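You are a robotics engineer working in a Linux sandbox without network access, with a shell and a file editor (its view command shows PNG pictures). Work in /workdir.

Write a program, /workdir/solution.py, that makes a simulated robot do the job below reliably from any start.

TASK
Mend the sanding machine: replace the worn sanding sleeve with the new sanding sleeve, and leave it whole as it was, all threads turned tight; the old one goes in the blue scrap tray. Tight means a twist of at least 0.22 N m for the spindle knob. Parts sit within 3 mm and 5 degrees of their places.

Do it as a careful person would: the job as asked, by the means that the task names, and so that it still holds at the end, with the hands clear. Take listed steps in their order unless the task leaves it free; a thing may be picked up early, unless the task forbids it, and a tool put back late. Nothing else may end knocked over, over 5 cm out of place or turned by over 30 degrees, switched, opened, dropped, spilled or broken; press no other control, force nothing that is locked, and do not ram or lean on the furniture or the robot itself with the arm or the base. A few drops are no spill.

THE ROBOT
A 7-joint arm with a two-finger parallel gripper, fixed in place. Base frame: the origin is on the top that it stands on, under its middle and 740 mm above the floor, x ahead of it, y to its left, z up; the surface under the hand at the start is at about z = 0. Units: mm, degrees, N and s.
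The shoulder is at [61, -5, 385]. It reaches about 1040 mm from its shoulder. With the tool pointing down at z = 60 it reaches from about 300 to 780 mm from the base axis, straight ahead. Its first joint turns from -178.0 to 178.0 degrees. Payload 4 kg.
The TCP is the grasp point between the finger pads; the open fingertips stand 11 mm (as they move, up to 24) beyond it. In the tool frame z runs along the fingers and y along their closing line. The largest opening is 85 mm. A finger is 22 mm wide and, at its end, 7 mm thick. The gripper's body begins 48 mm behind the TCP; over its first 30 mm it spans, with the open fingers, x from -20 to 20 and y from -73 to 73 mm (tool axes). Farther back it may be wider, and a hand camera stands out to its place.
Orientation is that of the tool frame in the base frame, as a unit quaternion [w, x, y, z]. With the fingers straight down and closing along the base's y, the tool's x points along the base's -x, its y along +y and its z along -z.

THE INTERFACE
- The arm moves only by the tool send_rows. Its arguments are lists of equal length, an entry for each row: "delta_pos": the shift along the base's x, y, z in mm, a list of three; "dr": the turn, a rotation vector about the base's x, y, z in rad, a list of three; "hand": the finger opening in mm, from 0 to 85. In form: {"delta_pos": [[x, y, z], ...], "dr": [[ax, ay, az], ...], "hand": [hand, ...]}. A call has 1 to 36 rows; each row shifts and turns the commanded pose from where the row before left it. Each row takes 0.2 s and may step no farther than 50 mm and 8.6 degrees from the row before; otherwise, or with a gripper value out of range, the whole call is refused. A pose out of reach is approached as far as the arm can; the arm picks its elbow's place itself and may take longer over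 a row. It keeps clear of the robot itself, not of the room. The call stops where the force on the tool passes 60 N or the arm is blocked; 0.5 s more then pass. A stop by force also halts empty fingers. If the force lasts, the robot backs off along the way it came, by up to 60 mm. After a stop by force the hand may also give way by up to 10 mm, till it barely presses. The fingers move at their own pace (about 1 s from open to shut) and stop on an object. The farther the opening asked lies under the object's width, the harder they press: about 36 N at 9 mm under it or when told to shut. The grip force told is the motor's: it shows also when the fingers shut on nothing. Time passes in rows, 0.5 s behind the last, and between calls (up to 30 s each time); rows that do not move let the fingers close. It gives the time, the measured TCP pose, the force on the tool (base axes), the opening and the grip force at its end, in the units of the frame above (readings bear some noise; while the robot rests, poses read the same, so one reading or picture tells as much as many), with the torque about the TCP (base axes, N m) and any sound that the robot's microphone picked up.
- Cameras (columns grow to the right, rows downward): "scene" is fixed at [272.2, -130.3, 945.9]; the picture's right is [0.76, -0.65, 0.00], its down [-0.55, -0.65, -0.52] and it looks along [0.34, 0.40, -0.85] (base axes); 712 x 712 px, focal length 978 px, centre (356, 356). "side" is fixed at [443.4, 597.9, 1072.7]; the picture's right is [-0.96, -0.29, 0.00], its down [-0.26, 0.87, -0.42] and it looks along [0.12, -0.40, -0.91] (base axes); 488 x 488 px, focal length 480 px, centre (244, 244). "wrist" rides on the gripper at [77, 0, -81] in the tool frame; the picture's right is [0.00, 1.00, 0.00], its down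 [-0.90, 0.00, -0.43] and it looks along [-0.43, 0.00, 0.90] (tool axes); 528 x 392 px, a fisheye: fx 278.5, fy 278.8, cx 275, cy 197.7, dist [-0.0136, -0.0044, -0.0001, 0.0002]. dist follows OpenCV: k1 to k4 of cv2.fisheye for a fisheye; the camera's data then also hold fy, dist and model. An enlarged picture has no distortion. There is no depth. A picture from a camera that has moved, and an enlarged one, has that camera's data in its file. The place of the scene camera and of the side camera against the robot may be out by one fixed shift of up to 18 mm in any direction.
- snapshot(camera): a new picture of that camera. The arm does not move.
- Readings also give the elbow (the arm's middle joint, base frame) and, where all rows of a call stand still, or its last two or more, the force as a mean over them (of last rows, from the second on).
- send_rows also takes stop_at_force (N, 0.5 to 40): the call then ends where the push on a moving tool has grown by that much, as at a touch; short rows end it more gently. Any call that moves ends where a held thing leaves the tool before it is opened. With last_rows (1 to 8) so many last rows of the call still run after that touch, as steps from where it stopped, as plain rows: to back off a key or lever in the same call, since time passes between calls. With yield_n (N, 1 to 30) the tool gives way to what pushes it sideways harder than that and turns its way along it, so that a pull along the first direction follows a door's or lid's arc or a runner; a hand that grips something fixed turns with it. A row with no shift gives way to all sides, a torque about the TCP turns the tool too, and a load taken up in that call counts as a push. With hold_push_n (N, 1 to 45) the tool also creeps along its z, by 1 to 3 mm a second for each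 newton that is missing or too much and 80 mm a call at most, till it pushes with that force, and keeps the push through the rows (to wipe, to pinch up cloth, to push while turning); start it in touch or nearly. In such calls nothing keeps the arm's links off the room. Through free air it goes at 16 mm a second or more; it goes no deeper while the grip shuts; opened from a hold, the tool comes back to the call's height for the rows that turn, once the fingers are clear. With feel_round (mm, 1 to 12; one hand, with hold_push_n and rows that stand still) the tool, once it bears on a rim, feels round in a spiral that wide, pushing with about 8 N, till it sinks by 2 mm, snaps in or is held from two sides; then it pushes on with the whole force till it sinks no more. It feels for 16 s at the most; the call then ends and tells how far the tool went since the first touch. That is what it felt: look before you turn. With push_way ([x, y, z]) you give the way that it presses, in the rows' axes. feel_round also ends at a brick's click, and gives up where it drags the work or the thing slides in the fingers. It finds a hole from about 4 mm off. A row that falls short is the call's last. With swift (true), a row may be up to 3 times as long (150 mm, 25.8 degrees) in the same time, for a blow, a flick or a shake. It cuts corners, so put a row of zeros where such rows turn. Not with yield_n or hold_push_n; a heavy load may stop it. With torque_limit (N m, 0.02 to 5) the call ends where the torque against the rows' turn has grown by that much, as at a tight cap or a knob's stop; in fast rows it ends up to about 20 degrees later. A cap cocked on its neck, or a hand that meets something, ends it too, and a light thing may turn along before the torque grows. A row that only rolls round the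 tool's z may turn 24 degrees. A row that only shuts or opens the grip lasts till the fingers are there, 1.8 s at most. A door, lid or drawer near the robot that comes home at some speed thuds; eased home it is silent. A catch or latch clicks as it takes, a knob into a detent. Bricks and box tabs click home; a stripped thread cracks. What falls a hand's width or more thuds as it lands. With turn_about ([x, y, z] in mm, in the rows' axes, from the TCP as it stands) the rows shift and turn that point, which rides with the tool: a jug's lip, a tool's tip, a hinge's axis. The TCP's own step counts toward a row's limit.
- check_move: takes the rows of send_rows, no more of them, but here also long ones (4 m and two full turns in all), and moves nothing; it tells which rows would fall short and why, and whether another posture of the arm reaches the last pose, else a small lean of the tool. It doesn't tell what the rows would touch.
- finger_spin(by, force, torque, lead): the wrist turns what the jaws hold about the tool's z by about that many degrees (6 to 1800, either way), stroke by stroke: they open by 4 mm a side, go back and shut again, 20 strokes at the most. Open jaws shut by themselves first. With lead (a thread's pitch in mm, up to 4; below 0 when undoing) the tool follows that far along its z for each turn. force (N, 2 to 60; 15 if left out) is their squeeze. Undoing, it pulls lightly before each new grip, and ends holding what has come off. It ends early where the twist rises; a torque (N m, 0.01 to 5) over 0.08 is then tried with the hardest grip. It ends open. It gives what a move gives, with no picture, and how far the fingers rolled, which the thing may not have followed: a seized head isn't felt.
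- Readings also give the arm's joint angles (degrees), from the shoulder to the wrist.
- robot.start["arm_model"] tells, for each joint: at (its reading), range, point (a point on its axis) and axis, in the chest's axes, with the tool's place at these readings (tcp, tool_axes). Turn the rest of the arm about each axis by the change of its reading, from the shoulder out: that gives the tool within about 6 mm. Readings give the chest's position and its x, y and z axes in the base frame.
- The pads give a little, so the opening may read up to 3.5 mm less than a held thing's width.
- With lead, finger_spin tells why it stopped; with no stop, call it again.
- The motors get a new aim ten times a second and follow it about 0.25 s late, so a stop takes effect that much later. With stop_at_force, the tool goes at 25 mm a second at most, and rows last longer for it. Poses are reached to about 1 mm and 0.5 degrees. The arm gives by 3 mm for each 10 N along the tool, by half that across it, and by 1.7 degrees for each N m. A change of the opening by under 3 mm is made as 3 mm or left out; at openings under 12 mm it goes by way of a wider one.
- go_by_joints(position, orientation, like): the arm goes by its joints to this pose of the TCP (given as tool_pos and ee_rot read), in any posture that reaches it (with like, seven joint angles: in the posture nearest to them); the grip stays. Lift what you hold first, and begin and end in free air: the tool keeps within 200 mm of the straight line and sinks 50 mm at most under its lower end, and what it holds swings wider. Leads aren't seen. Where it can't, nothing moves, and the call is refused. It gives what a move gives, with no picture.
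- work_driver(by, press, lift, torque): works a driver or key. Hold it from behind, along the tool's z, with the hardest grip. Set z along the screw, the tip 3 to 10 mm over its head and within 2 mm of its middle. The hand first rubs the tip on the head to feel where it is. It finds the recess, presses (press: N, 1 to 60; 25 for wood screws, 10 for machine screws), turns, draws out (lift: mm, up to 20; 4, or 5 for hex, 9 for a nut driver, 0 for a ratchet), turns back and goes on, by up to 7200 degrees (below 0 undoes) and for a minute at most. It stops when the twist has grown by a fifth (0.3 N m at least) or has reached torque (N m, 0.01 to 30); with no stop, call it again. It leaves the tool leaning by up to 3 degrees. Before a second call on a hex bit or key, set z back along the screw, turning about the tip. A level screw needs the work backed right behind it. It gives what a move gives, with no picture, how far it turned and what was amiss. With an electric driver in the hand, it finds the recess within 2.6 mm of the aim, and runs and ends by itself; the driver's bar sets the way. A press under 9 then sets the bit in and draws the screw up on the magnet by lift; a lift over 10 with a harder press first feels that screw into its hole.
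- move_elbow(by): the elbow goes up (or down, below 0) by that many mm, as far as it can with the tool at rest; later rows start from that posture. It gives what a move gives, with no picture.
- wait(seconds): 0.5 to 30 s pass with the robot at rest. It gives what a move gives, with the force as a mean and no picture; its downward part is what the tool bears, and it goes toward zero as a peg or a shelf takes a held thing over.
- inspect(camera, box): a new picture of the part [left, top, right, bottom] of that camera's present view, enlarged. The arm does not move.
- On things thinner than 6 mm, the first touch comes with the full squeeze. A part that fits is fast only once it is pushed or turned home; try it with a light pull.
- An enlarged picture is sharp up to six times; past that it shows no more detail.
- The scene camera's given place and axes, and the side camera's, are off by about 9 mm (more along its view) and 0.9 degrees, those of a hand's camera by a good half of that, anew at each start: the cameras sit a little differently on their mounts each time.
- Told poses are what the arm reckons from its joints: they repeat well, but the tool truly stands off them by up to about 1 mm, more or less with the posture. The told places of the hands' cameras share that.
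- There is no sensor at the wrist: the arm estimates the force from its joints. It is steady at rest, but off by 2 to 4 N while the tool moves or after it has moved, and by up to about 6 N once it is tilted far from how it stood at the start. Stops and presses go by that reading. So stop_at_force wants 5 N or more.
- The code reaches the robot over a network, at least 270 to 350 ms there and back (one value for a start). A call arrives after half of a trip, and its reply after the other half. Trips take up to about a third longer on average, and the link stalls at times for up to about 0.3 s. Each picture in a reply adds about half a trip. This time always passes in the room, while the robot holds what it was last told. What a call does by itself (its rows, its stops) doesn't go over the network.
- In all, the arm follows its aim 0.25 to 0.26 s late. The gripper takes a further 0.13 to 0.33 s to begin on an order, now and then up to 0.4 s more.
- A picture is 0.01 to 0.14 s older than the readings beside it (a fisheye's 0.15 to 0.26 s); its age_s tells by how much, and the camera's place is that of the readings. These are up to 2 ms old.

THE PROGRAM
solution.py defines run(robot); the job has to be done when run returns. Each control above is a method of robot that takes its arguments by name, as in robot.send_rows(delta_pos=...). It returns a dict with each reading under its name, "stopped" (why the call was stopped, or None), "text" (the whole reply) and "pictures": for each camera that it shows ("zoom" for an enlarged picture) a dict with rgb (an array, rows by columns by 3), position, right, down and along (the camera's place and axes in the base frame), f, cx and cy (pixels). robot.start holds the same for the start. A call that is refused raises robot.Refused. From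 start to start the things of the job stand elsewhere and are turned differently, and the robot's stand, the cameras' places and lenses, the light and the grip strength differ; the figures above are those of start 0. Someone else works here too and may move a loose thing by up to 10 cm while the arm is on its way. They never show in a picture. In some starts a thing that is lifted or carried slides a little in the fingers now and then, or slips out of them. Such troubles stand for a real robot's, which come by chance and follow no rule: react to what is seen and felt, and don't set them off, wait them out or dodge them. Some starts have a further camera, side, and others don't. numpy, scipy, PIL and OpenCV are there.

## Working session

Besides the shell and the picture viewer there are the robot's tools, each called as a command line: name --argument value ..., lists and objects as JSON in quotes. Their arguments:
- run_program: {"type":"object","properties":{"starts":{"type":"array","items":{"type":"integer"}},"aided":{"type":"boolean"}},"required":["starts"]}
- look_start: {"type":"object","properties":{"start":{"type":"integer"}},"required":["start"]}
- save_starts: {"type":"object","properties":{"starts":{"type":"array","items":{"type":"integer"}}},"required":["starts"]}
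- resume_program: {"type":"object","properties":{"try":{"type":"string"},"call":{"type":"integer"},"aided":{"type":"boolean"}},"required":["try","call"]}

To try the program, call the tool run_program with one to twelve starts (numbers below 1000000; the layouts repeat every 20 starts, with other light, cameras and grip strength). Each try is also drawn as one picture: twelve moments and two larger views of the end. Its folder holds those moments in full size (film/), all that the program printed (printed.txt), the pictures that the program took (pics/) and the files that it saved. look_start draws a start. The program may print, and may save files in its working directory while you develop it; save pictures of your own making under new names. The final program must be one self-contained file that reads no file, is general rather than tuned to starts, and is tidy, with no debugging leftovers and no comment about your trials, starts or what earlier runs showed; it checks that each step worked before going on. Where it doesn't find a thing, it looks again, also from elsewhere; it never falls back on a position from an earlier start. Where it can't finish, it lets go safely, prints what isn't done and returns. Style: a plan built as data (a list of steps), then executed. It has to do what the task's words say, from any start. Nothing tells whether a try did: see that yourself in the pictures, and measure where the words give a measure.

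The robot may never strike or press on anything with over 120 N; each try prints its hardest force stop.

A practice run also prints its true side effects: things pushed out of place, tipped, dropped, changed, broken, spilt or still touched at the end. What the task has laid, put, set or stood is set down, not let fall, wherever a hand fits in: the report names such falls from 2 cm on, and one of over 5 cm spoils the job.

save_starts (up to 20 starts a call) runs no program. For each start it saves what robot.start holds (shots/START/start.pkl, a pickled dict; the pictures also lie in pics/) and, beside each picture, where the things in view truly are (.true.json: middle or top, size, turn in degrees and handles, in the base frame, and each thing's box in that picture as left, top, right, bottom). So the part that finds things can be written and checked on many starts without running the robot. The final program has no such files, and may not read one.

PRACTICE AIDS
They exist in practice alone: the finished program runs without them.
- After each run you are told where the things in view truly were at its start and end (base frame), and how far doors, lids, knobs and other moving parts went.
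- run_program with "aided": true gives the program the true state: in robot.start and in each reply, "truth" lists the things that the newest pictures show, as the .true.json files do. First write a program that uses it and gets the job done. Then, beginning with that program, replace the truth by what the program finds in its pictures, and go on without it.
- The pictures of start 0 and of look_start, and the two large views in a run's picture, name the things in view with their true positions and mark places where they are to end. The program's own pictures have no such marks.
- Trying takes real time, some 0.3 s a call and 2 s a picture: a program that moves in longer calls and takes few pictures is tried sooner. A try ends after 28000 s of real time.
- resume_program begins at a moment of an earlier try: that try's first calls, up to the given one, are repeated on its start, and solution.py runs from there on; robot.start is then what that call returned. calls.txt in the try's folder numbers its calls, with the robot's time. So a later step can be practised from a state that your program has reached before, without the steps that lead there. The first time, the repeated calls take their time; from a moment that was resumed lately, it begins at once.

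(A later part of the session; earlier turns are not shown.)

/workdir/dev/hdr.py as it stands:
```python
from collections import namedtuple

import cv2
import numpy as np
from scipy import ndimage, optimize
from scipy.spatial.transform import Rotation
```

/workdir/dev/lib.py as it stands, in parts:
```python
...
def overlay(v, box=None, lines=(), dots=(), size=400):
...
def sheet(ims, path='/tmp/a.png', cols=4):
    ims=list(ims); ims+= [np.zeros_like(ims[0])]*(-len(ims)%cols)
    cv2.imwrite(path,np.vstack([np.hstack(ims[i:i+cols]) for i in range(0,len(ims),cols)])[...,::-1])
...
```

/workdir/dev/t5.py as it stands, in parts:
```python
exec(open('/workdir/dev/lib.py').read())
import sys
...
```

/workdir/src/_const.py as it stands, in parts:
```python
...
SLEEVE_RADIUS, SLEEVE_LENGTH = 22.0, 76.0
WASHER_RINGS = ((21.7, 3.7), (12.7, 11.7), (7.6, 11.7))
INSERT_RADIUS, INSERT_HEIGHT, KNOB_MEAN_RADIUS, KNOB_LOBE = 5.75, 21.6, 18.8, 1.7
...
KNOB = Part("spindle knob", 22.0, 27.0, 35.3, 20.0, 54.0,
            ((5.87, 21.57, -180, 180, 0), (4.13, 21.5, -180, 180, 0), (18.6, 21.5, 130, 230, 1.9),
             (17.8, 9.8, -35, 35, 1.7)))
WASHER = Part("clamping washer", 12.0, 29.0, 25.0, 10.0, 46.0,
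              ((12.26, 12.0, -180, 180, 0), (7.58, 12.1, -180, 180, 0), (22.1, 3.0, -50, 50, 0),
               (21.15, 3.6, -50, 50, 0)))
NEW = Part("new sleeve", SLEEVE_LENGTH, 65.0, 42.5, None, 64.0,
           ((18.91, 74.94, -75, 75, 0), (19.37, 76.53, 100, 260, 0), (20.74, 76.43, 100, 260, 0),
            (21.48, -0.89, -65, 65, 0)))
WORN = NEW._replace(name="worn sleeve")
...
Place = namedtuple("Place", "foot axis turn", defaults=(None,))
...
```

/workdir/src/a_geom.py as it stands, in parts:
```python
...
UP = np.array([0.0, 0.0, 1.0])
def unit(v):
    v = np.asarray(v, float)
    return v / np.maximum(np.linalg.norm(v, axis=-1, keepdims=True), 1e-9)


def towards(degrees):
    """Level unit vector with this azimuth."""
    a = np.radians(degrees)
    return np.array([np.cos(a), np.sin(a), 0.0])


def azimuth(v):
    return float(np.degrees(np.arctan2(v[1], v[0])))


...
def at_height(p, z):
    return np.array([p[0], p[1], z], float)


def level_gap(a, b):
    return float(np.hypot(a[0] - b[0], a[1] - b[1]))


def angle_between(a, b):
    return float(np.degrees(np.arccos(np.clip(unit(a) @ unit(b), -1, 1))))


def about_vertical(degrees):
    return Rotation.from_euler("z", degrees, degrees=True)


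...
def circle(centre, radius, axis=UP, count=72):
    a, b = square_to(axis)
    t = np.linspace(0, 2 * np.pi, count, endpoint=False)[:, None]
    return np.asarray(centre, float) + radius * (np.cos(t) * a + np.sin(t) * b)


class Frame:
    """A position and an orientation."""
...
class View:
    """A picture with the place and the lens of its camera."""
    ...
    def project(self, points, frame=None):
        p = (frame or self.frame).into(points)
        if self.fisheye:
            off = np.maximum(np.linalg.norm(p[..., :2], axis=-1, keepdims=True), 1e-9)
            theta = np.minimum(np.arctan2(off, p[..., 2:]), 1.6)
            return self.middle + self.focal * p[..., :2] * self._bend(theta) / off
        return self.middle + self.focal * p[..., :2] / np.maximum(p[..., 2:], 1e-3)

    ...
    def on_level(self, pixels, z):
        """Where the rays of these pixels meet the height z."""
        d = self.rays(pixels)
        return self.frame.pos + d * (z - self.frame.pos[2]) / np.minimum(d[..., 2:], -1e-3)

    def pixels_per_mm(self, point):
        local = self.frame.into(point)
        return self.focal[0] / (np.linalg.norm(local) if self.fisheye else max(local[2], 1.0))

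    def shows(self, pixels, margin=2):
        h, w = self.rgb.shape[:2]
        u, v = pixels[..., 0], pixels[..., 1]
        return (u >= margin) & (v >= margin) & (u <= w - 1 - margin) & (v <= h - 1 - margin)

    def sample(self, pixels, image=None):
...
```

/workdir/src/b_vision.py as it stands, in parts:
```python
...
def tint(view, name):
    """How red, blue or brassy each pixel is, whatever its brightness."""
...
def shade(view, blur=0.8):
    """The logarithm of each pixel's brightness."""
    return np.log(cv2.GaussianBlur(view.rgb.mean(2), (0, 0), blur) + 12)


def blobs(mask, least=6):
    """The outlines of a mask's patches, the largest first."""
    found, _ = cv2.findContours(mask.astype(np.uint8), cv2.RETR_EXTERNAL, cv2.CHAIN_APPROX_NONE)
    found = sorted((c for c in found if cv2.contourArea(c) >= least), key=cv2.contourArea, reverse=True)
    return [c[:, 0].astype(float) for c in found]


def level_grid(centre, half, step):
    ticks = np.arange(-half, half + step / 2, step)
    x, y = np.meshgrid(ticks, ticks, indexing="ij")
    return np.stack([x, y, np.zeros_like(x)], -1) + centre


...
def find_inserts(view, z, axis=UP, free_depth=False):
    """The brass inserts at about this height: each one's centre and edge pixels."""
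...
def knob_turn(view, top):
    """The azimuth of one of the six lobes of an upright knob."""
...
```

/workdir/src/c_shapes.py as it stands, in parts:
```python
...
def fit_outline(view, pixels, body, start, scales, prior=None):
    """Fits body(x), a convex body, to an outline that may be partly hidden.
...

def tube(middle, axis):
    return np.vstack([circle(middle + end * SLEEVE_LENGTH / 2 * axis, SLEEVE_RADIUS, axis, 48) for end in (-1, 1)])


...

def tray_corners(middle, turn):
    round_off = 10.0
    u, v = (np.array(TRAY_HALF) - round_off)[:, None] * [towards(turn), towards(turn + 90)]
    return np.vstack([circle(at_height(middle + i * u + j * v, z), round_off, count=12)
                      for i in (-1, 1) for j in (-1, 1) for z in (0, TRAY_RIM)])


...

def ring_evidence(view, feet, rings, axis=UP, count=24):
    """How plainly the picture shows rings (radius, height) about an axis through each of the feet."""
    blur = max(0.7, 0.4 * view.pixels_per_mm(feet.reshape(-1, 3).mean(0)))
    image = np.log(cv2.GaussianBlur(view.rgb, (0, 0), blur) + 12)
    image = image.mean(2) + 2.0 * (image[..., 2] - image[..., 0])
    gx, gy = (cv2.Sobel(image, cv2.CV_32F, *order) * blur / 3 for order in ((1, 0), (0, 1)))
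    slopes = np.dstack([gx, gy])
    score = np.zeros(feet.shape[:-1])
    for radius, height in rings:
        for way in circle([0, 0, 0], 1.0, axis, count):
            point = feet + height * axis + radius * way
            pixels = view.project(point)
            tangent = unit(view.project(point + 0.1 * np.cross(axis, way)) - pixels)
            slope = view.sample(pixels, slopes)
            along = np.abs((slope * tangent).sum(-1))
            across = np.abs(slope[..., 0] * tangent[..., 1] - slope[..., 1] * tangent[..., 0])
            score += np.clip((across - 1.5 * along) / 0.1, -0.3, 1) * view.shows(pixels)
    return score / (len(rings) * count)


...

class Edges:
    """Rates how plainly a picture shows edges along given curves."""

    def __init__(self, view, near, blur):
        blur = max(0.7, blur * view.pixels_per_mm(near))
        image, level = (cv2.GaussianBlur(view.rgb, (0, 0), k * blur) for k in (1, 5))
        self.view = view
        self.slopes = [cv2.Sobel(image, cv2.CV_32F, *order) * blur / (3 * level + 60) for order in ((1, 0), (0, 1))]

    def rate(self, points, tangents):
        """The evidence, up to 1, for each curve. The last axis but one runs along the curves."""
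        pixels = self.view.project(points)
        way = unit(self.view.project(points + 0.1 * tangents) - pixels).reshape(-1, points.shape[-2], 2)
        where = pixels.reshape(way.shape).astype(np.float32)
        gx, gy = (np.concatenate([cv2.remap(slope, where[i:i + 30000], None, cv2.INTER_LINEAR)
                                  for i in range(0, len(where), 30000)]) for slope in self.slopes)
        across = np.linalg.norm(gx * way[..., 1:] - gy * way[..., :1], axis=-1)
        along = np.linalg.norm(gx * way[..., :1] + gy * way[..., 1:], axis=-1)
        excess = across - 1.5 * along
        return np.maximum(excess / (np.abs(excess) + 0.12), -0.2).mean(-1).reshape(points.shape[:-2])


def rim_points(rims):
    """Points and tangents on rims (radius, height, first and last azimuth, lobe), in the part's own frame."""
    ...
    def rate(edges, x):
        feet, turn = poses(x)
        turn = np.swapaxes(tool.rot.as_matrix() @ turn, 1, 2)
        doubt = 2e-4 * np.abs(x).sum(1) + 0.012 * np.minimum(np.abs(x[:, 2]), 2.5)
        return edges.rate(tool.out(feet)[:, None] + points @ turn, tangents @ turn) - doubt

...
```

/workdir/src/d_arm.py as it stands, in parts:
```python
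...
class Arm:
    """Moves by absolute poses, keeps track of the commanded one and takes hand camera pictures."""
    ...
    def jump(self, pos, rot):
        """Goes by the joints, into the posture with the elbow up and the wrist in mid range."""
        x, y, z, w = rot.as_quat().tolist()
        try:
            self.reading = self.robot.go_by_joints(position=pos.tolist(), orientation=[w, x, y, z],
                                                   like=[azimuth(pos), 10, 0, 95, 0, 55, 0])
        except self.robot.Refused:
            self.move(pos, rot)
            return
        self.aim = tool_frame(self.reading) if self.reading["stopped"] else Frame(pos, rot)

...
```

run_program --starts '[72,73,74,75,76,77,78,79,80,81,82,83]' --aided true

```text
start 72: the program crashed; ended at 135 s after 36 calls; force stops 0; side effects: bobbin knob is still touched; picture: runs/027_start72/film.png
truly, at the start (base frame, mm): new sanding sleeve middle [431.0, 259.0, 38.0], turned -30.0 degrees; clamping washer middle [559.0, 163.0, 170.0], turned -135.0 degrees; spindle knob middle [559.0, 163.0, 187.0], turned -135.0 degrees; worn sanding sleeve middle [559.0, 163.0, 124.0], turned -135.0 degrees; bobbin scrap top [712.0, 384.0, 4.0], turned -128.0 degrees
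truly, at the end (base frame, mm): new sanding sleeve middle [431.0, 259.0, 38.0], turned -30.0 degrees; clamping washer middle [559.0, 163.0, 170.0], turned -135.0 degrees; spindle knob middle [472.0, 87.0, 248.0], turned -85.0 degrees; worn sanding sleeve middle [559.0, 163.0, 124.0], turned -135.0 degrees; bobbin scrap top [712.0, 384.0, 4.0], turned -128.0 degrees; walnut cross rail middle [329.0, -25.0, 9.0], turned -45.0 degrees; long maple rail middle [290.0, -85.0, 9.0], turned -45.0 degrees; long maple rail middle [233.0, -141.0, 9.0], turned -45.0 degrees
Traceback (most recent call last):
  File "solution.py", line 1265, in run
    job.unscrew_knob(); drop(spot(rng.choice([75, 190])) if tilted else spot(78), 65 * tilted)
                        ~~~~^^^^^^^^^^^^^^^^^^^^^^^^^^^^^^^^^^^^^^^^^^^^^^^^^^^^^^^^^^^^^^^^^^
  File "solution.py", line 1254, in drop
    arm.rise_to(260); arm.move(at_height(target, 260), attitude(job.outward + rng.uniform(-60, 60), lean)); arm.move(at_height(target, job.floor_under(target) + rng.uniform(90, 150)))
                      ~~~~~~~~^^^^^^^^^^^^^^^^^^^^^^^^^^^^^^^^^^^^^^^^^^^^^^^^^^^^^^^^^^^^^^^^^^^^^^^^^^^^
  File "solution.py", line 703, in move
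    raise Setback(f"the arm did not get to its pose ({self.reading['stopped'] or 'out of reach'})")
<run_path>.Setback: the arm did not get to its pose (out of reach)

start 73: the program ran to its end; ended at 241 s after 105 calls; force stops 0; side effects: bobbin worn was dropped, not set down; picture: runs/027_start73/film.png
truly, at the start (base frame, mm): new sanding sleeve middle [397.0, 120.0, 38.0], turned -23.0 degrees; clamping washer middle [629.0, 163.0, 170.0], turned -135.0 degrees; spindle knob middle [629.0, 163.0, 187.0], turned -135.0 degrees; worn sanding sleeve middle [629.0, 163.0, 124.0], turned -135.0 degrees; bobbin scrap top [679.0, 411.0, 4.0], turned -140.0 degrees; long maple rail middle [361.0, -85.0, 9.0], turned -45.0 degrees; walnut cross rail middle [400.0, -25.0, 9.0], turned -45.0 degrees; long maple rail middle [304.0, -141.0, 9.0], turned -45.0 degrees
truly, at the end (base frame, mm): rubber drum middle [630.0, 163.0, 125.0], turned -135.0 degrees; new sanding sleeve middle [587.0, 162.0, 105.0], turned -2.0 degrees; clamping washer middle [847.0, 245.0, 6.0], turned -143.0 degrees; spindle knob middle [589.0, 102.0, 98.0], turned -19.0 degrees; worn sanding sleeve middle [651.0, 446.0, 25.0], turned -36.0 degrees; bobbin scrap top [680.0, 413.0, 4.0], turned -140.0 degrees; blue scrap tray middle [680.0, 413.0, 18.0], turned -140.0 degrees
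new sandi [587.0, 162.0, 105.0] 90; clamping  [847.0, 245.0, 6.0] 0; spindle k [589.0, 102.0, 98.0] 48; worn sand [651.0, 446.0, 25.0] 90; tilted True

start 74: the program crashed; ended at 136 s after 36 calls; force stops 0; side effects: bobbin knob is still touched; picture: runs/027_start74/film.png
truly, at the start (base frame, mm): new sanding sleeve middle [281.0, 227.0, 38.0], turned -36.0 degrees; clamping washer middle [523.0, 127.0, 170.0], turned -135.0 degrees; spindle knob middle [523.0, 127.0, 187.0], turned -135.0 degrees; worn sanding sleeve middle [523.0, 127.0, 124.0], turned -135.0 degrees; bobbin scrap top [672.0, 308.0, 4.0], turned -134.0 degrees
truly, at the end (base frame, mm): new sanding sleeve middle [281.0, 227.0, 38.0], turned -36.0 degrees; clamping washer middle [523.0, 127.0, 170.0], turned -135.0 degrees; spindle knob middle [500.0, 88.0, 250.0], turned -40.0 degrees; worn sanding sleeve middle [523.0, 127.0, 124.0], turned -135.0 degrees; bobbin scrap top [672.0, 308.0, 4.0], turned -134.0 degrees; walnut cross rail middle [293.0, -60.0, 9.0], turned -45.0 degrees; sanding machine leaflet middle [799.0, 116.0, 133.0], turned -133.0 degrees; blue scrap tray middle [672.0, 308.0, 18.0], turned -134.0 degrees; long maple rail middle [255.0, -120.0, 9.0], turned -45.0 degrees
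Traceback (most recent call last):
  File "solution.py", line 1265, in run
    job.unscrew_knob(); drop(spot(rng.choice([75, 190])) if tilted else spot(78), 65 * tilted)
                        ~~~~^^^^^^^^^^^^^^^^^^^^^^^^^^^^^^^^^^^^^^^^^^^^^^^^^^^^^^^^^^^^^^^^^^
  File "solution.py", line 1254, in drop
    arm.rise_to(260); arm.move(at_height(target, 260), attitude(job.outward + rng.uniform(-60, 60), lean)); arm.move(at_height(target, job.floor_under(target) + rng.uniform(90, 150)))
                      ~~~~~~~~^^^^^^^^^^^^^^^^^^^^^^^^^^^^^^^^^^^^^^^^^^^^^^^^^^^^^^^^^^^^^^^^^^^^^^^^^^^^
  File "solution.py", line 703, in move
    raise Setback(f"the arm did not get to its pose ({self.reading['stopped'] or 'out of reach'})")
<run_path>.Setback: the arm did not get to its pose (out of reach)

start 75: the program crashed; ended at 164 s after 48 calls; force stops 0; side effects: bobbin sleeve is still touched; bobbin washer is still touched; picture: runs/027_start75/film.png
truly, at the start (base frame, mm): new sanding sleeve middle [355.0, 379.0, 38.0], turned -28.0 degrees; clamping washer middle [330.0, 560.0, 170.0], turned -90.0 degrees; spindle knob middle [330.0, 560.0, 187.0], turned -90.0 degrees; worn sanding sleeve middle [330.0, 560.0, 124.0], turned -90.0 degrees; bobbin scrap top [215.0, 786.0, 4.0], turned -127.0 degrees
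truly, at the end (base frame, mm): rubber drum middle [330.0, 560.0, 125.0], turned -90.0 degrees; new sanding sleeve middle [355.0, 379.0, 37.0], turned -28.0 degrees; clamping washer middle [465.0, 424.0, 100.0], turned -73.0 degrees; spindle knob middle [282.0, 609.0, 95.0], turned -160.0 degrees; worn sanding sleeve middle [331.0, 560.0, 124.0], turned -90.0 degrees; bobbin scrap top [215.0, 786.0, 4.0], turned -127.0 degrees; walnut cross rail middle [300.0, 265.0, 9.0], turned 0.0 degrees; long maple rail middle [315.0, 195.0, 9.0], turned 0.0 degrees; sanding machine leaflet middle [545.0, 783.0, 133.0], turned -87.0 degrees
Traceback (most recent call last):
  File "solution.py", line 1267, in run
    job.remove_washer(); drop(spot(rng.choice([75, 190])) if tilted else spot(78), 80 * tilted)
                         ~~~~^^^^^^^^^^^^^^^^^^^^^^^^^^^^^^^^^^^^^^^^^^^^^^^^^^^^^^^^^^^^^^^^^^
  File "solution.py", line 1254, in drop
    arm.rise_to(260); arm.move(at_height(target, 260), attitude(job.outward + rng.uniform(-60, 60), lean)); arm.move(at_height(target, job.floor_under(target) + rng.uniform(90, 150)))
                                                                                                            ~~~~~~~~^^^^^^^^^^^^^^^^^^^^^^^^^^^^^^^^^^^^^^^^^^^^^^^^^^^^^^^^^^^^^^^^^^^
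  File "solution.py", line 703, in move
    raise Setback(f"the arm did not get to its pose ({self.reading['stopped'] or 'out of reach'})")
<run_path>.Setback: the arm did not get to its pose (out of reach)

start 76: the program crashed; ended at 137 s after 36 calls; force stops 0; side effects: bobbin knob is still touched; picture: runs/027_start76/film.png
truly, at the start (base frame, mm): new sanding sleeve middle [302.0, 171.0, 38.0], turned -18.0 degrees; clamping washer middle [559.0, 92.0, 170.0], turned -135.0 degrees; spindle knob middle [559.0, 92.0, 187.0], turned -135.0 degrees; worn sanding sleeve middle [559.0, 92.0, 124.0], turned -135.0 degrees; bobbin scrap top [639.0, 348.0, 4.0], turned -152.0 degrees
truly, at the end (base frame, mm): new sanding sleeve middle [302.0, 171.0, 38.0], turned -18.0 degrees; clamping washer middle [559.0, 92.0, 170.0], turned -135.0 degrees; spindle knob middle [451.0, 57.0, 249.0], turned -35.0 degrees; worn sanding sleeve middle [559.0, 92.0, 124.0], turned -135.0 degrees; bobbin scrap top [639.0, 348.0, 4.0], turned -152.0 degrees; walnut cross rail middle [329.0, -96.0, 9.0], turned -45.0 degrees; long maple rail middle [290.0, -156.0, 9.0], turned -45.0 degrees; long maple rail middle [233.0, -212.0, 9.0], turned -45.0 degrees; blue scrap tray middle [639.0, 348.0, 18.0], turned -152.0 degrees; sanding machine leaflet middle [854.0, 109.0, 133.0], turned -131.0 degrees
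Traceback (most recent call last):
  File "solution.py", line 1265, in run
    job.unscrew_knob(); drop(spot(rng.choice([75, 190])) if tilted else spot(78), 65 * tilted)
                        ~~~~^^^^^^^^^^^^^^^^^^^^^^^^^^^^^^^^^^^^^^^^^^^^^^^^^^^^^^^^^^^^^^^^^^
  File "solution.py", line 1254, in drop
    arm.rise_to(260); arm.move(at_height(target, 260), attitude(job.outward + rng.uniform(-60, 60), lean)); arm.move(at_height(target, job.floor_under(target) + rng.uniform(90, 150)))
                      ~~~~~~~~^^^^^^^^^^^^^^^^^^^^^^^^^^^^^^^^^^^^^^^^^^^^^^^^^^^^^^^^^^^^^^^^^^^^^^^^^^^^
  File "solution.py", line 703, in move
    raise Setback(f"the arm did not get to its pose ({self.reading['stopped'] or 'out of reach'})")
<run_path>.Setback: the arm did not get to its pose (out of reach)

start 77: the program ran to its end; ended at 250 s after 111 calls; force stops 0; side effects: bobbin worn was dropped, not set down; picture: runs/027_start77/film.png
truly, at the start (base frame, mm): new sanding sleeve middle [474.0, -23.0, 38.0], turned 16.0 degrees; clamping washer middle [559.0, 163.0, 170.0], turned -135.0 degrees; spindle knob middle [559.0, 163.0, 187.0], turned -135.0 degrees; worn sanding sleeve middle [559.0, 163.0, 124.0], turned -135.0 degrees; bobbin scrap top [671.0, 405.0, 4.0], turned -167.0 degrees
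truly, at the end (base frame, mm): rubber drum middle [559.0, 162.0, 125.0], turned -135.0 degrees; new sanding sleeve middle [460.0, -21.0, 21.0], turned -28.0 degrees; clamping washer middle [540.0, -73.0, 6.0], turned -153.0 degrees; spindle knob middle [433.0, 274.0, 14.0], turned -143.0 degrees; worn sanding sleeve middle [524.0, 445.0, 21.0], turned -145.0 degrees; bobbin scrap top [671.0, 405.0, 4.0], turned -167.0 degrees; blue scrap tray middle [671.0, 405.0, 18.0], turned -167.0 degrees
new sandi [460.0, -21.0, 21.0] 90; clamping  [540.0, -73.0, 6.0] 180; spindle k [433.0, 274.0, 14.0] 48; worn sand [524.0, 445.0, 21.0] 90; tilted True

start 78: the program crashed; ended at 137 s after 36 calls; force stops 0; side effects: bobbin knob is still touched; picture: runs/027_start78/film.png
truly, at the start (base frame, mm): new sanding sleeve middle [428.0, 49.0, 38.0], turned -145.0 degrees; clamping washer middle [559.0, 163.0, 170.0], turned -135.0 degrees; spindle knob middle [559.0, 163.0, 187.0], turned -135.0 degrees; worn sanding sleeve middle [559.0, 163.0, 124.0], turned -135.0 degrees; bobbin scrap top [742.0, 365.0, 4.0], turned -121.0 degrees
truly, at the end (base frame, mm): new sanding sleeve middle [428.0, 49.0, 38.0], turned -145.0 degrees; clamping washer middle [559.0, 163.0, 170.0], turned -135.0 degrees; spindle knob middle [438.0, 161.0, 248.0], turned -66.0 degrees; worn sanding sleeve middle [559.0, 163.0, 124.0], turned -135.0 degrees; bobbin scrap top [742.0, 365.0, 4.0], turned -121.0 degrees; sanding machine leaflet middle [794.0, 96.0, 133.0], turned -133.0 degrees
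Traceback (most recent call last):
  File "solution.py", line 1265, in run
    job.unscrew_knob(); drop(spot(rng.choice([75, 190])) if tilted else spot(78), 65 * tilted)
                        ~~~~^^^^^^^^^^^^^^^^^^^^^^^^^^^^^^^^^^^^^^^^^^^^^^^^^^^^^^^^^^^^^^^^^^
  File "solution.py", line 1254, in drop
    arm.rise_to(260); arm.move(at_height(target, 260), attitude(job.outward + rng.uniform(-60, 60), lean)); arm.move(at_height(target, job.floor_under(target) + rng.uniform(90, 150)))
                      ~~~~~~~~^^^^^^^^^^^^^^^^^^^^^^^^^^^^^^^^^^^^^^^^^^^^^^^^^^^^^^^^^^^^^^^^^^^^^^^^^^^^
  File "solution.py", line 703, in move
    raise Setback(f"the arm did not get to its pose ({self.reading['stopped'] or 'out of reach'})")
<run_path>.Setback: the arm did not get to its pose (out of reach)

start 79: the program ran to its end; ended at 233 s after 105 calls; force stops 0; side effects: bobbin worn was dropped, not set down; picture: runs/027_start79/film.png
truly, at the start (base frame, mm): new sanding sleeve middle [442.0, 123.0, 38.0], turned 168.0 degrees; clamping washer middle [629.0, 163.0, 170.0], turned -135.0 degrees; spindle knob middle [629.0, 163.0, 187.0], turned -135.0 degrees; worn sanding sleeve middle [629.0, 163.0, 124.0], turned -135.0 degrees; bobbin scrap top [775.0, 346.0, 4.0], turned -152.0 degrees; walnut cross rail middle [400.0, -25.0, 9.0], turned -45.0 degrees; long maple rail middle [361.0, -85.0, 9.0], turned -45.0 degrees; long maple rail middle [304.0, -141.0, 9.0], turned -45.0 degrees
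truly, at the end (base frame, mm): rubber drum middle [630.0, 163.0, 125.0], turned -136.0 degrees; new sanding sleeve middle [584.0, 151.0, 122.0], turned 163.0 degrees; clamping washer middle [695.0, 92.0, 90.0], turned -126.0 degrees; spindle knob middle [613.0, 102.0, 102.0], turned 47.0 degrees; worn sanding sleeve middle [689.0, 164.0, 105.0], turned -175.0 degrees; bobbin scrap top [775.0, 346.0, 4.0], turned -152.0 degrees; sanding machine leaflet middle [916.0, 139.0, 133.0], turned -135.0 degrees; blue scrap tray middle [775.0, 346.0, 18.0], turned -152.0 degrees; walnut cross rail middle [400.0, -25.0, 9.0], turned -45.0 degrees
new sandi [584.0, 151.0, 122.0] 0; clamping  [695.0, 92.0, 90.0] 0; spindle k [613.0, 102.0, 102.0] 90; worn sand [689.0, 164.0, 105.0] 90; tilted True

start 80: the program ran to its end; ended at 231 s after 101 calls; force stops 0; side effects: bobbin worn was dropped, not set down; picture: runs/027_start80/film.png
truly, at the start (base frame, mm): new sanding sleeve middle [332.0, 182.0, 38.0], turned 134.0 degrees; clamping washer middle [594.0, 127.0, 170.0], turned -135.0 degrees; spindle knob middle [594.0, 127.0, 187.0], turned -135.0 degrees; worn sanding sleeve middle [594.0, 127.0, 124.0], turned -135.0 degrees; bobbin scrap top [778.0, 324.0, 4.0], turned -150.0 degrees
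truly, at the end (base frame, mm): rubber drum middle [594.0, 127.0, 125.0], turned -135.0 degrees; new sanding sleeve middle [555.0, 77.0, 105.0], turned -172.0 degrees; clamping washer middle [542.0, 167.0, 90.0], turned -116.0 degrees; spindle knob middle [562.0, -68.0, 11.0], turned -160.0 degrees; worn sanding sleeve middle [837.0, 239.0, 21.0], turned -60.0 degrees; bobbin scrap top [778.0, 324.0, 4.0], turned -150.0 degrees; sanding machine leaflet middle [905.0, 130.0, 133.0], turned -138.0 degrees; blue scrap tray middle [778.0, 324.0, 18.0], turned -150.0 degrees
new sandi [555.0, 77.0, 105.0] 90; clamping  [542.0, 167.0, 90.0] 0; spindle k [562.0, -68.0, 11.0] 180; worn sand [837.0, 239.0, 21.0] 90; tilted False

start 81: the program ran to its end; ended at 219 s after 99 calls; force stops 0; side effects: bobbin worn was dropped, not set down; picture: runs/027_start81/film.png
truly, at the start (base frame, mm): new sanding sleeve middle [338.0, 188.0, 38.0], turned -87.0 degrees; clamping washer middle [330.0, 360.0, 170.0], turned -90.0 degrees; spindle knob middle [330.0, 360.0, 187.0], turned -90.0 degrees; worn sanding sleeve middle [330.0, 360.0, 124.0], turned -90.0 degrees; bobbin scrap top [297.0, 626.0, 4.0], turned -85.0 degrees
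truly, at the end (base frame, mm): rubber drum middle [330.0, 360.0, 125.0], turned -91.0 degrees; new sanding sleeve middle [335.0, 257.0, 122.0], turned -95.0 degrees; clamping washer middle [438.0, 118.0, 6.0], turned -120.0 degrees; spindle knob middle [269.0, 357.0, 95.0], turned 135.0 degrees; worn sanding sleeve middle [314.0, 415.0, 106.0], turned -175.0 degrees; bobbin scrap top [297.0, 626.0, 4.0], turned -85.0 degrees; sanding machine leaflet middle [539.0, 582.0, 133.0], turned -80.0 degrees; blue scrap tray middle [297.0, 626.0, 18.0], turned -85.0 degrees; walnut cross rail middle [300.0, 65.0, 9.0], turned 0.0 degrees
new sandi [335.0, 257.0, 122.0] 0; clamping  [438.0, 118.0, 6.0] 180; spindle k [269.0, 357.0, 95.0] 0; worn sand [314.0, 415.0, 106.0] 92; tilted False

start 82: the program ran to its end; ended at 240 s after 105 calls; force stops 0; side effects: bobbin worn was dropped, not set down; picture: runs/027_start82/film.png
truly, at the start (base frame, mm): new sanding sleeve middle [18.0, -318.0, 38.0], turned 153.0 degrees; clamping washer middle [92.0, -559.0, 170.0], turned 135.0 degrees; spindle knob middle [92.0, -559.0, 187.0], turned 135.0 degrees; worn sanding sleeve middle [92.0, -559.0, 124.0], turned 135.0 degrees; bobbin scrap top [279.0, -713.0, 4.0], turned 141.0 degrees
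truly, at the end (base frame, mm): rubber drum middle [92.0, -559.0, 125.0], turned 135.0 degrees; new sanding sleeve middle [0.0, -402.0, 21.0], turned -129.0 degrees; clamping washer middle [46.0, -662.0, 6.0], turned 154.0 degrees; spindle knob middle [94.0, -489.0, 95.0], turned -55.0 degrees; worn sanding sleeve middle [156.0, -613.0, 105.0], turned 49.0 degrees; bobbin scrap top [279.0, -713.0, 4.0], turned 141.0 degrees; blue scrap tray middle [279.0, -713.0, 18.0], turned 141.0 degrees; sanding machine leaflet middle [107.0, -861.0, 133.0], turned 142.0 degrees
new sandi [0.0, -402.0, 21.0] 90; clamping  [46.0, -662.0, 6.0] 180; spindle k [94.0, -489.0, 95.0] 180; worn sand [156.0, -613.0, 105.0] 90; tilted True

start 83: the program ran to its end; ended at 245 s after 105 calls; force stops 0; side effects: bobbin worn was dropped, not set down; picture: runs/027_start83/film.png
truly, at the start (base frame, mm): new sanding sleeve middle [342.0, 372.0, 38.0], turned -155.0 degrees; clamping washer middle [330.0, 560.0, 170.0], turned -90.0 degrees; spindle knob middle [330.0, 560.0, 187.0], turned -90.0 degrees; worn sanding sleeve middle [330.0, 560.0, 124.0], turned -90.0 degrees; bobbin scrap top [185.0, 749.0, 4.0], turned -87.0 degrees
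truly, at the end (base frame, mm): rubber drum middle [330.0, 560.0, 125.0], turned -89.0 degrees; new sanding sleeve middle [341.0, 497.0, 105.0], turned -173.0 degrees; clamping washer middle [517.0, 469.0, 6.0], turned -98.0 degrees; spindle knob middle [440.0, 539.0, 18.0], turned 99.0 degrees; worn sanding sleeve middle [144.0, 770.0, 37.0], turned 83.0 degrees; bobbin scrap top [184.0, 750.0, 4.0], turned -87.0 degrees; blue scrap tray middle [184.0, 750.0, 18.0], turned -87.0 degrees
new sandi [341.0, 497.0, 105.0] 90; clamping  [517.0, 469.0, 6.0] 0; spindle k [440.0, 539.0, 18.0] 90; worn sand [144.0, 770.0, 37.0] 110; tilted True
```

```bash
cd /workdir && cat >> dev/lib.py <<'E'
def loaddrops(pat='027_*'):
    out=[]
    for f in sorted(glob.glob(f'/workdir/runs/{pat}/drops.pkl')):
        d=pickle.load(open(f,'rb')); fix=Frame(d['fix'][0],Rotation.from_rotvec(d['fix'][1]))
        d['views']={tag:View(p,fix) for tag,p in d['pics']}; d['run']=f.split('/')[-2][-2:]; out.append(d)
    return out
E
cat > /tmp/t8.py <<'E'
exec(open('/workdir/dev/lib.py').read())
D=loaddrops(); ims=[]
for name in ('spindle knob','clamping washer','worn sanding sleeve'):
    for d in D:
        v=d['views'].get(name)
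        im=overlay(v,size=200) if v is not None else np.zeros((200,200,3),np.uint8)
        t=d['truth'].get(name); cv2.putText(im,f"{d['run']} {t and t['tilt']}",(3,14),0,0.5,(255,255,0)); ims.append(im)
sheet(ims,cols=7)
E
python3 /tmp/t8.py
```

```text
(no output)
```

View /tmp/a.png

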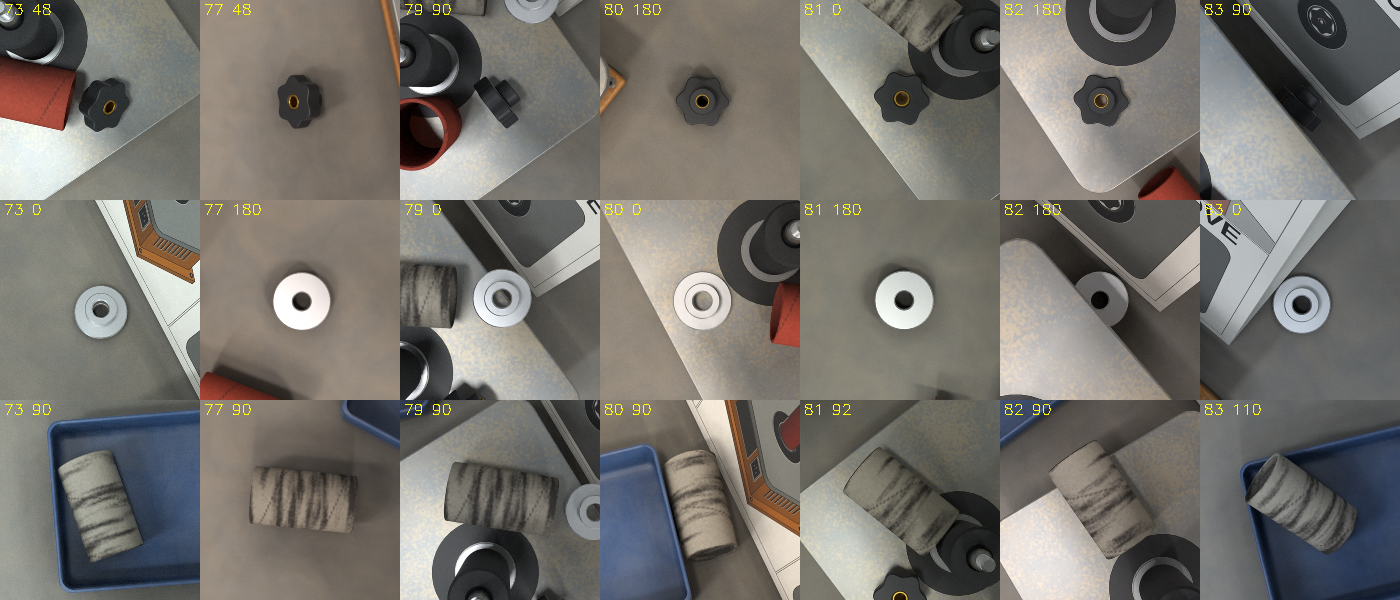

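```bash
cd /workdir
cat > /tmp/t9.py <<'E'
exec(open('/workdir/dev/lib.py').read())
D=loaddrops(); ims=[]
for d in D[:3]:
    for tag in ('zoom0','wide1'):
        ims.append(overlay(d['views'][tag],size=400))
sheet(ims,cols=3)
E
python3 /tmp/t9.py
```

```text
(no output)
```

View /tmp/a.png

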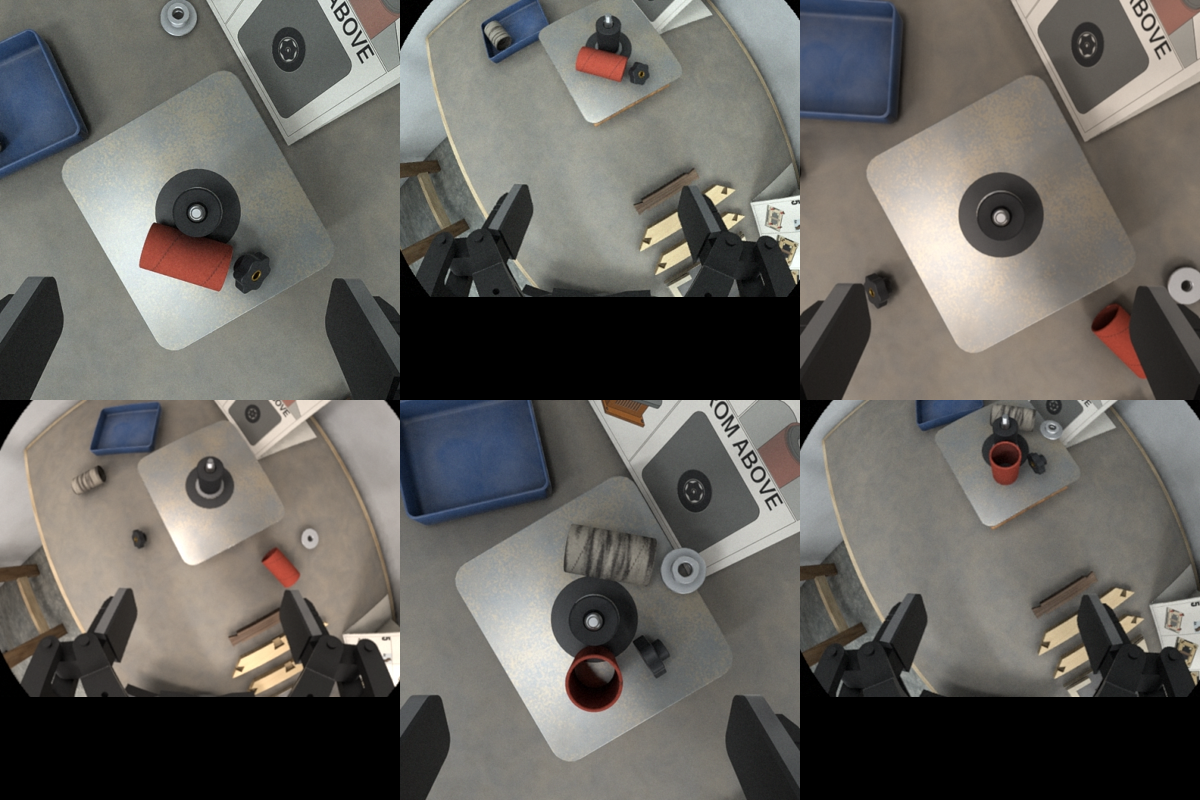

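```bash
cd /workdir && python3 - <<'E'
p='src/c_shapes.py'; s=open(p).read()
a=s.index('def ring_evidence'); b=s.index('class Edges')
s=s[:a]+s[b:]
a=s.index('def tube('); b=s.index('def tray_corners')
s=s[:a]+s[b:]
open(p,'w').write(s)
E
cat > src/c_tloose.py <<'E'


# ------------------------------------------------------------- loose parts
# Each finder takes a view, a point on a floor and a radius round that point. It lists (score, place).

def cylinder(radius, low, high, middle=(0, 0, 0), count=16):
    return np.vstack([circle(np.add(middle, z * UP), radius, count=count) for z in (low, high)])


def tube(middle, axis):
    return np.vstack([circle(middle + end * SLEEVE_LENGTH / 2 * axis, SLEEVE_RADIUS, axis, 48) for end in (-1, 1)])


KNOB_PIECES = [cylinder(10, 0, 8), cylinder(17.1, 8, 22)] + [
    np.vstack([cylinder(7, 8, 22, end * 13.5 * towards(lobe), 12) for end in (-1, 1)]) for lobe in (30, 90, 150)]


def from_above(view, centre, half):
    """The view redrawn as if its camera looked straight down, with one pixel to the mm at the centre's height."""
    pixels = view.project(level_grid(centre, half, 1.0))
    rgb = view.sample(pixels, cv2.GaussianBlur(view.rgb, (0, 0), max(0.3, 0.4 * view.pixels_per_mm(centre))))
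    rgb[~view.shows(pixels)] = np.median(view.rgb, axis=(0, 1))
    offset = view.frame.pos - centre
    return View({"rgb": rgb, "position": view.frame.pos, "right": [0, 1, 0], "down": [1, 0, 0], "along": -UP,
                 "f": offset[2], "cx": half + 0.5 + offset[1], "cy": half + 0.5 + offset[0]})


def peaks(image, spacing, least, most):
    """The highest local maxima, as rows of indices."""
    found = np.argwhere((image == ndimage.maximum_filter(image, spacing)) & (image > least))
    return found[np.argsort(-image[tuple(found.T)])[:most]]


def match_resting(chart, evidence, part, pieces, poses, spot, marks=None):
    """Slides the part's silhouette over the evidence near a spot, in each pose (tilt, azimuth) it may rest in.

    `marks` is evidence for the knob's brass insert. Gives the best score and place."""
    half, slide = int(part.height / 2) + 34, 12
    corner = np.round(chart.project(spot + part.height / 2 * UP)).astype(int) - half
    size, middle = (2 * (half + slide) + 1,) * 2, (corner + half).astype(float).tolist()
    evidence = cv2.getRectSubPix(evidence, size, middle)
    marks = None if marks is None else cv2.getRectSubPix(marks, size, middle)

    def drawn(frame, convex_pieces):
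        mask = np.zeros((2 * half + 1,) * 2, np.float32)
        for piece in convex_pieces:
            pixels = np.round(8 * (chart.project(frame.out(piece)) - corner)).astype(np.int32)
            cv2.fillConvexPoly(mask, cv2.convexHull(pixels), 1.0, shift=3)
        return mask

    def matched(image, mask, margin):
        band = cv2.dilate(mask, cv2.getStructuringElement(cv2.MORPH_ELLIPSE, (2 * margin + 1,) * 2)) - mask
        return cv2.matchTemplate(image, mask / max(mask.sum(), 1) - band / max(band.sum(), 1), cv2.TM_CCORR)

    fits = []
    for tilt, turn in poses:
        rot = about_vertical(turn) * Rotation.from_euler("y", tilt, degrees=True)
        lowest = rot.apply(np.vstack(pieces))[:, 2].min()
        frame = Frame(spot - at_height(rot.apply(part.height / 2 * UP), lowest), rot)
        scores = matched(evidence, drawn(frame, pieces), 5)
        facing = rot.apply(UP) @ unit(chart.frame.pos - spot)
        if marks is not None and abs(facing) > 0.25:
            face = part.height * (facing > 0)
            scores = scores + 0.5 * matched(marks, drawn(frame, [cylinder(INSERT_RADIUS, face, face)]), 3)
        best = np.unravel_index(scores.argmax(), scores.shape)
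        fits.append((float(scores[best]), Place(frame.pos + [*np.subtract(best, slide), 0], rot.apply(UP), turn + 30)))
    return max(fits, key=lambda fit: fit[0])


def seeds(chart, evidence, centre, within, size):
    """Spots on the floor under the patches of evidence that have about this size."""
    patches = cv2.GaussianBlur(evidence, (0, 0), size / 4) - cv2.GaussianBlur(evidence, (0, 0), size)
    spots = [at_height(chart.on_level(pixel[::-1], centre[2] + size / 2), centre[2])
             for pixel in peaks(patches, int(size / 2), 0.15, 16)]
    return [spot for spot in spots if level_gap(spot, centre) < within + 10]


def find_knobs(view, centre, within):
    chart = from_above(view, centre + 12 * UP, int(within) + 50)
    level = shade(chart, 0.5)
    around = ndimage.percentile_filter(level[::8, ::8], 70, size=11)
    dark = np.clip((cv2.resize(around, level.shape) - level - 0.25) / 0.45, 0, 1)
    brass = np.clip((tint(chart, "brass") - 0.06) / 0.08, 0, 1)
    poses = [(tilt, turn) for tilt, last in ((0, 60), (48, 360), (90, 360), (180, 60)) for turn in range(0, last, 10)]
    found = []
    for spot in seeds(chart, dark, centre, within, 36):
        score, place = match_resting(chart, np.maximum(dark, brass), KNOB, KNOB_PIECES, poses, spot, brass)
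        if score > 0.5:
            for top, _ in find_inserts(view, centre[2] + INSERT_HEIGHT) if abs(place.axis[2]) > 0.99 else ():
                if level_gap(top, place.foot) < 4:
                    place = Place(at_height(top, place.foot[2]), place.axis,
                                  knob_turn(view, top) if place.axis[2] > 0 else place.turn)
            found.append((score, place))
    return found


def find_worn_sleeves(view, centre, within):
    chart = from_above(view, centre + 30 * UP, int(within) + 80)
    level = shade(chart, 1.0)
    ripple = cv2.GaussianBlur(np.minimum(np.abs(level - cv2.medianBlur(level, 5)) * 0 + np.abs(level - shade(chart, 4.0)), 0.08), (0, 0), 3)
    streaks = np.clip((ripple - 0.025) / 0.025, 0, 1)
    poses = [(0, 0)] + [(90, turn) for turn in range(0, 180, 6)]
    fits = [match_resting(chart, streaks, WORN, [cylinder(SLEEVE_RADIUS, 0, SLEEVE_LENGTH)], poses, spot)
            for spot in seeds(chart, streaks, centre, within, 50)]
    return [(score, place._replace(turn=None)) for score, place in fits if score > 0.4]


def find_new_sleeves(view, centre, within):
    red = cv2.morphologyEx((tint(view, "red") > 0.11).astype(np.uint8), cv2.MORPH_CLOSE, np.ones((3, 3)))
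    found = []
    for outline in blobs(red, 40)[:6]:
        flat = view.on_level(outline, centre[2] + SLEEVE_RADIUS)[:, :2]
        start = (flat.min(0) + flat.max(0)) / 2
        if level_gap(start, centre) > within + 40:
            continue
        scales = (3, max(0.35, 0.7 / view.pixels_per_mm(at_height(start, centre[2]))))
        z = centre[2] + SLEEVE_LENGTH / 2
        x, share = fit_outline(view, outline, lambda x: tube(at_height(x, z), UP), start, scales)
        fits = [(share, Place(at_height(x, centre[2]), UP))]
        if share < 0.85:
            z = centre[2] + SLEEVE_RADIUS
            turn = azimuth(np.linalg.svd(flat - flat.mean(0), full_matrices=False)[2][0])
            x, share = fit_outline(view, outline, lambda x: tube(at_height(x, z), towards(x[2])), [*start, turn], scales)
            fits.append((share - 0.05, Place(at_height(x, z) - SLEEVE_LENGTH / 2 * towards(x[2]), towards(x[2]))))
        found.append(max(fits, key=lambda fit: fit[0]))
    return [fit for fit in found if fit[0] > 0.5]


def ring_evidence(edges, feet, rings):
    """How plainly each of the rings (radius, height) shows over each of the feet."""
    curves = [rim_points([(radius, height, -180, 180, 0)]) for radius, height in rings]
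    return np.stack([edges.rate(feet[..., None, :] + points, tangents) for points, tangents in curves], -1)


def find_washers(view, centre, within):
    coarse, fine = (Edges(view, centre, blur) for blur in (0.8, 0.2))
    grid = level_grid(centre, within, 1.5)
    found = []
    for axis, rings in ((UP, WASHER_RINGS), (-UP, OVERTURNED_RINGS)):
        for i, j in peaks(ring_evidence(coarse, grid, rings[:2]).mean(-1), 15, 0.3, 5):
            near = level_grid(grid[i, j], 1.4, 0.2).reshape(-1, 3)
            foot = near[ring_evidence(fine, near, rings).mean(-1).argmax()]
            evidence = ring_evidence(fine, foot[None], rings)[0]
            if evidence.min() > 0.25 and all(level_gap(foot, place.foot) > 10 for _, place in found):
                found.append((float(evidence.mean()), Place(foot + WASHER.height * (axis[2] < 0) * UP, axis)))
    return [fit for fit in found if fit[0] > 0.45]


FINDERS = {KNOB: find_knobs, WASHER: find_washers, NEW: find_new_sleeves, WORN: find_worn_sleeves}
E
sed -i 's/^WASHER_RINGS = .*/WASHER_RINGS, OVERTURNED_RINGS = ((21.9, 3.2), (7.58, 12.1), (12.26, 12.0)), ((21.9, 11.6), (7.4, 12.0))/' src/_const.py
cat > dev/t10.py <<'E'
exec(open('/workdir/dev/lib.py').read())
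import sys
D=loaddrops(sys.argv[2] if len(sys.argv)>2 else '027_*')
P,name={'k':(KNOB,'spindle knob'),'w':(WASHER,'clamping washer'),'o':(WORN,'worn sanding sleeve'),'n':(NEW,'new sanding sleeve')}[sys.argv[1]]
for d in D:
    t=d['truth'][name]; c=np.array(t['centre']); floor=84 if c[2]>80 else 0; line=f"{d['run']} {t['tilt']}@{floor}"; t0=time.time()
    for tag,v in d['views'].items():
        if tag[:4] not in ('zoom',name[:4]) and tag!='wide1': continue
        centre=v.on_level(np.array(v.rgb.shape[1::-1])/2,floor); within={'zoom':200,'wide':300}.get(tag[:4],25)
        if within==25: centre=at_height(c,floor)+[6,-5,0]
        vis=v.shows(v.project(c),20) and np.abs(c-centre)[:2].max()<within
        R=FINDERS[P](v,centre,within); mid=lambda p:p.foot+P.height/2*p.axis
        hit=[(s,p) for s,p in R if level_gap(mid(p),c)<12]; bad=[s for s,p in R if level_gap(mid(p),c)>=12 and (floor==0 or level_gap(p.foot,d['spindle'])>35)]
        line+=f" |{tag[0]+tag[-1]} "+(("%.2f e%.0f t%d"%((h:=max(hit,key=lambda f:f[0]))[0],level_gap(mid(h[1]),c),angle_between(h[1].axis,UP))) if hit else 'MISS' if vis else '-')+(f" x{max(bad):.2f}" if bad else '')
    print(line,f'{time.time()-t0:.0f}s')
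E
for k in k w; do python3 dev/t10.py $k; done
```

```text
73 48@84 |z0 1.16 e2 t47 x0.57 |w1 1.12 e1 t47 x0.60 |z1 1.16 e1 t47 x0.53 |z2 - x0.52 |z3 0.90 e1 t47 x0.53 |sb 1.13 e2 t47 8s
77 48@0 |z0 0.81 e1 t48 |w1 1.02 e1 t48 x0.56 |z1 1.05 e1 t48 |z2 1.18 e0 t48 |z3 - x0.56 |sb 1.34 e0 t48 6s
79 90@84 |z0 0.66 e1 t90 x0.57 |w1 0.96 e0 t89 x0.60 |z1 1.06 e0 t89 |z2 - x0.52 |z3 0.65 e4 t48 x0.73 |sb 0.66 e1 t89 9s
80 180@0 |z0 0.64 e12 t90 x0.60 |w1 1.00 e1 t180 x0.60 |z1 1.18 e2 t180 x0.55 |z2 - x0.58 |z3 0.90 e8 t48 x0.55 |sb 0.89 e2 t0 6s
81 0@84 |z0 1.09 e0 t180 x0.68 |w1 1.16 e1 t180 x0.65 |z1 1.14 e0 t180 x0.64 |z2 MISS |z3 - x0.55 |sb 1.17 e1 t180 9s
82 180@84 |z0 1.22 e1 t180 x0.58 |w1 0.97 e1 t180 x0.52 |z1 1.10 e1 t180 x0.52 |z2 MISS x0.53 |z3 0.71 e6 t48 x0.64 |sb 1.18 e1 t180 9s
83 90@0 |z0 MISS x0.66 |w1 MISS x0.55 |z1 MISS x0.51 |z2 - x0.58 |z3 MISS x0.57 |sb MISS 7s
73 0@0 |z0 - |w1 - x0.47 |z1 - |z2 - |z3 - |cr 0.62 e0 t0 12s
77 180@0 |z0 - |w1 0.77 e2 t180 x0.59 |z1 - |z2 - |z3 0.87 e1 t180 |cr 0.80 e0 t180 11s
79 0@84 |z0 0.69 e0 t0 |w1 0.58 e0 t0 |z1 - |z2 - |z3 0.76 e2 t0 |cr 0.71 e2 t0 12s
80 0@84 |z0 0.49 e3 t0 |w1 0.60 e1 t0 |z1 0.71 e1 t0 x0.46 |z2 MISS |z3 - |cr 0.68 e1 t0 12s
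81 180@0 |z0 - x0.61 |w1 0.74 e3 t180 x0.57 |z1 - x0.59 |z2 - |z3 0.88 e2 t180 |cr 0.80 e1 t180 13s
82 180@0 |z0 MISS x0.53 |w1 MISS x0.50 |z1 MISS x0.54 |z2 - |z3 0.71 e1 t180 |cr 0.57 e1 t180 12s
83 0@0 |z0 0.58 e3 t0 |w1 0.60 e3 t0 x0.48 |z1 - |z2 - |z3 0.78 e2 t0 |cr 0.80 e2 t0 11s
```

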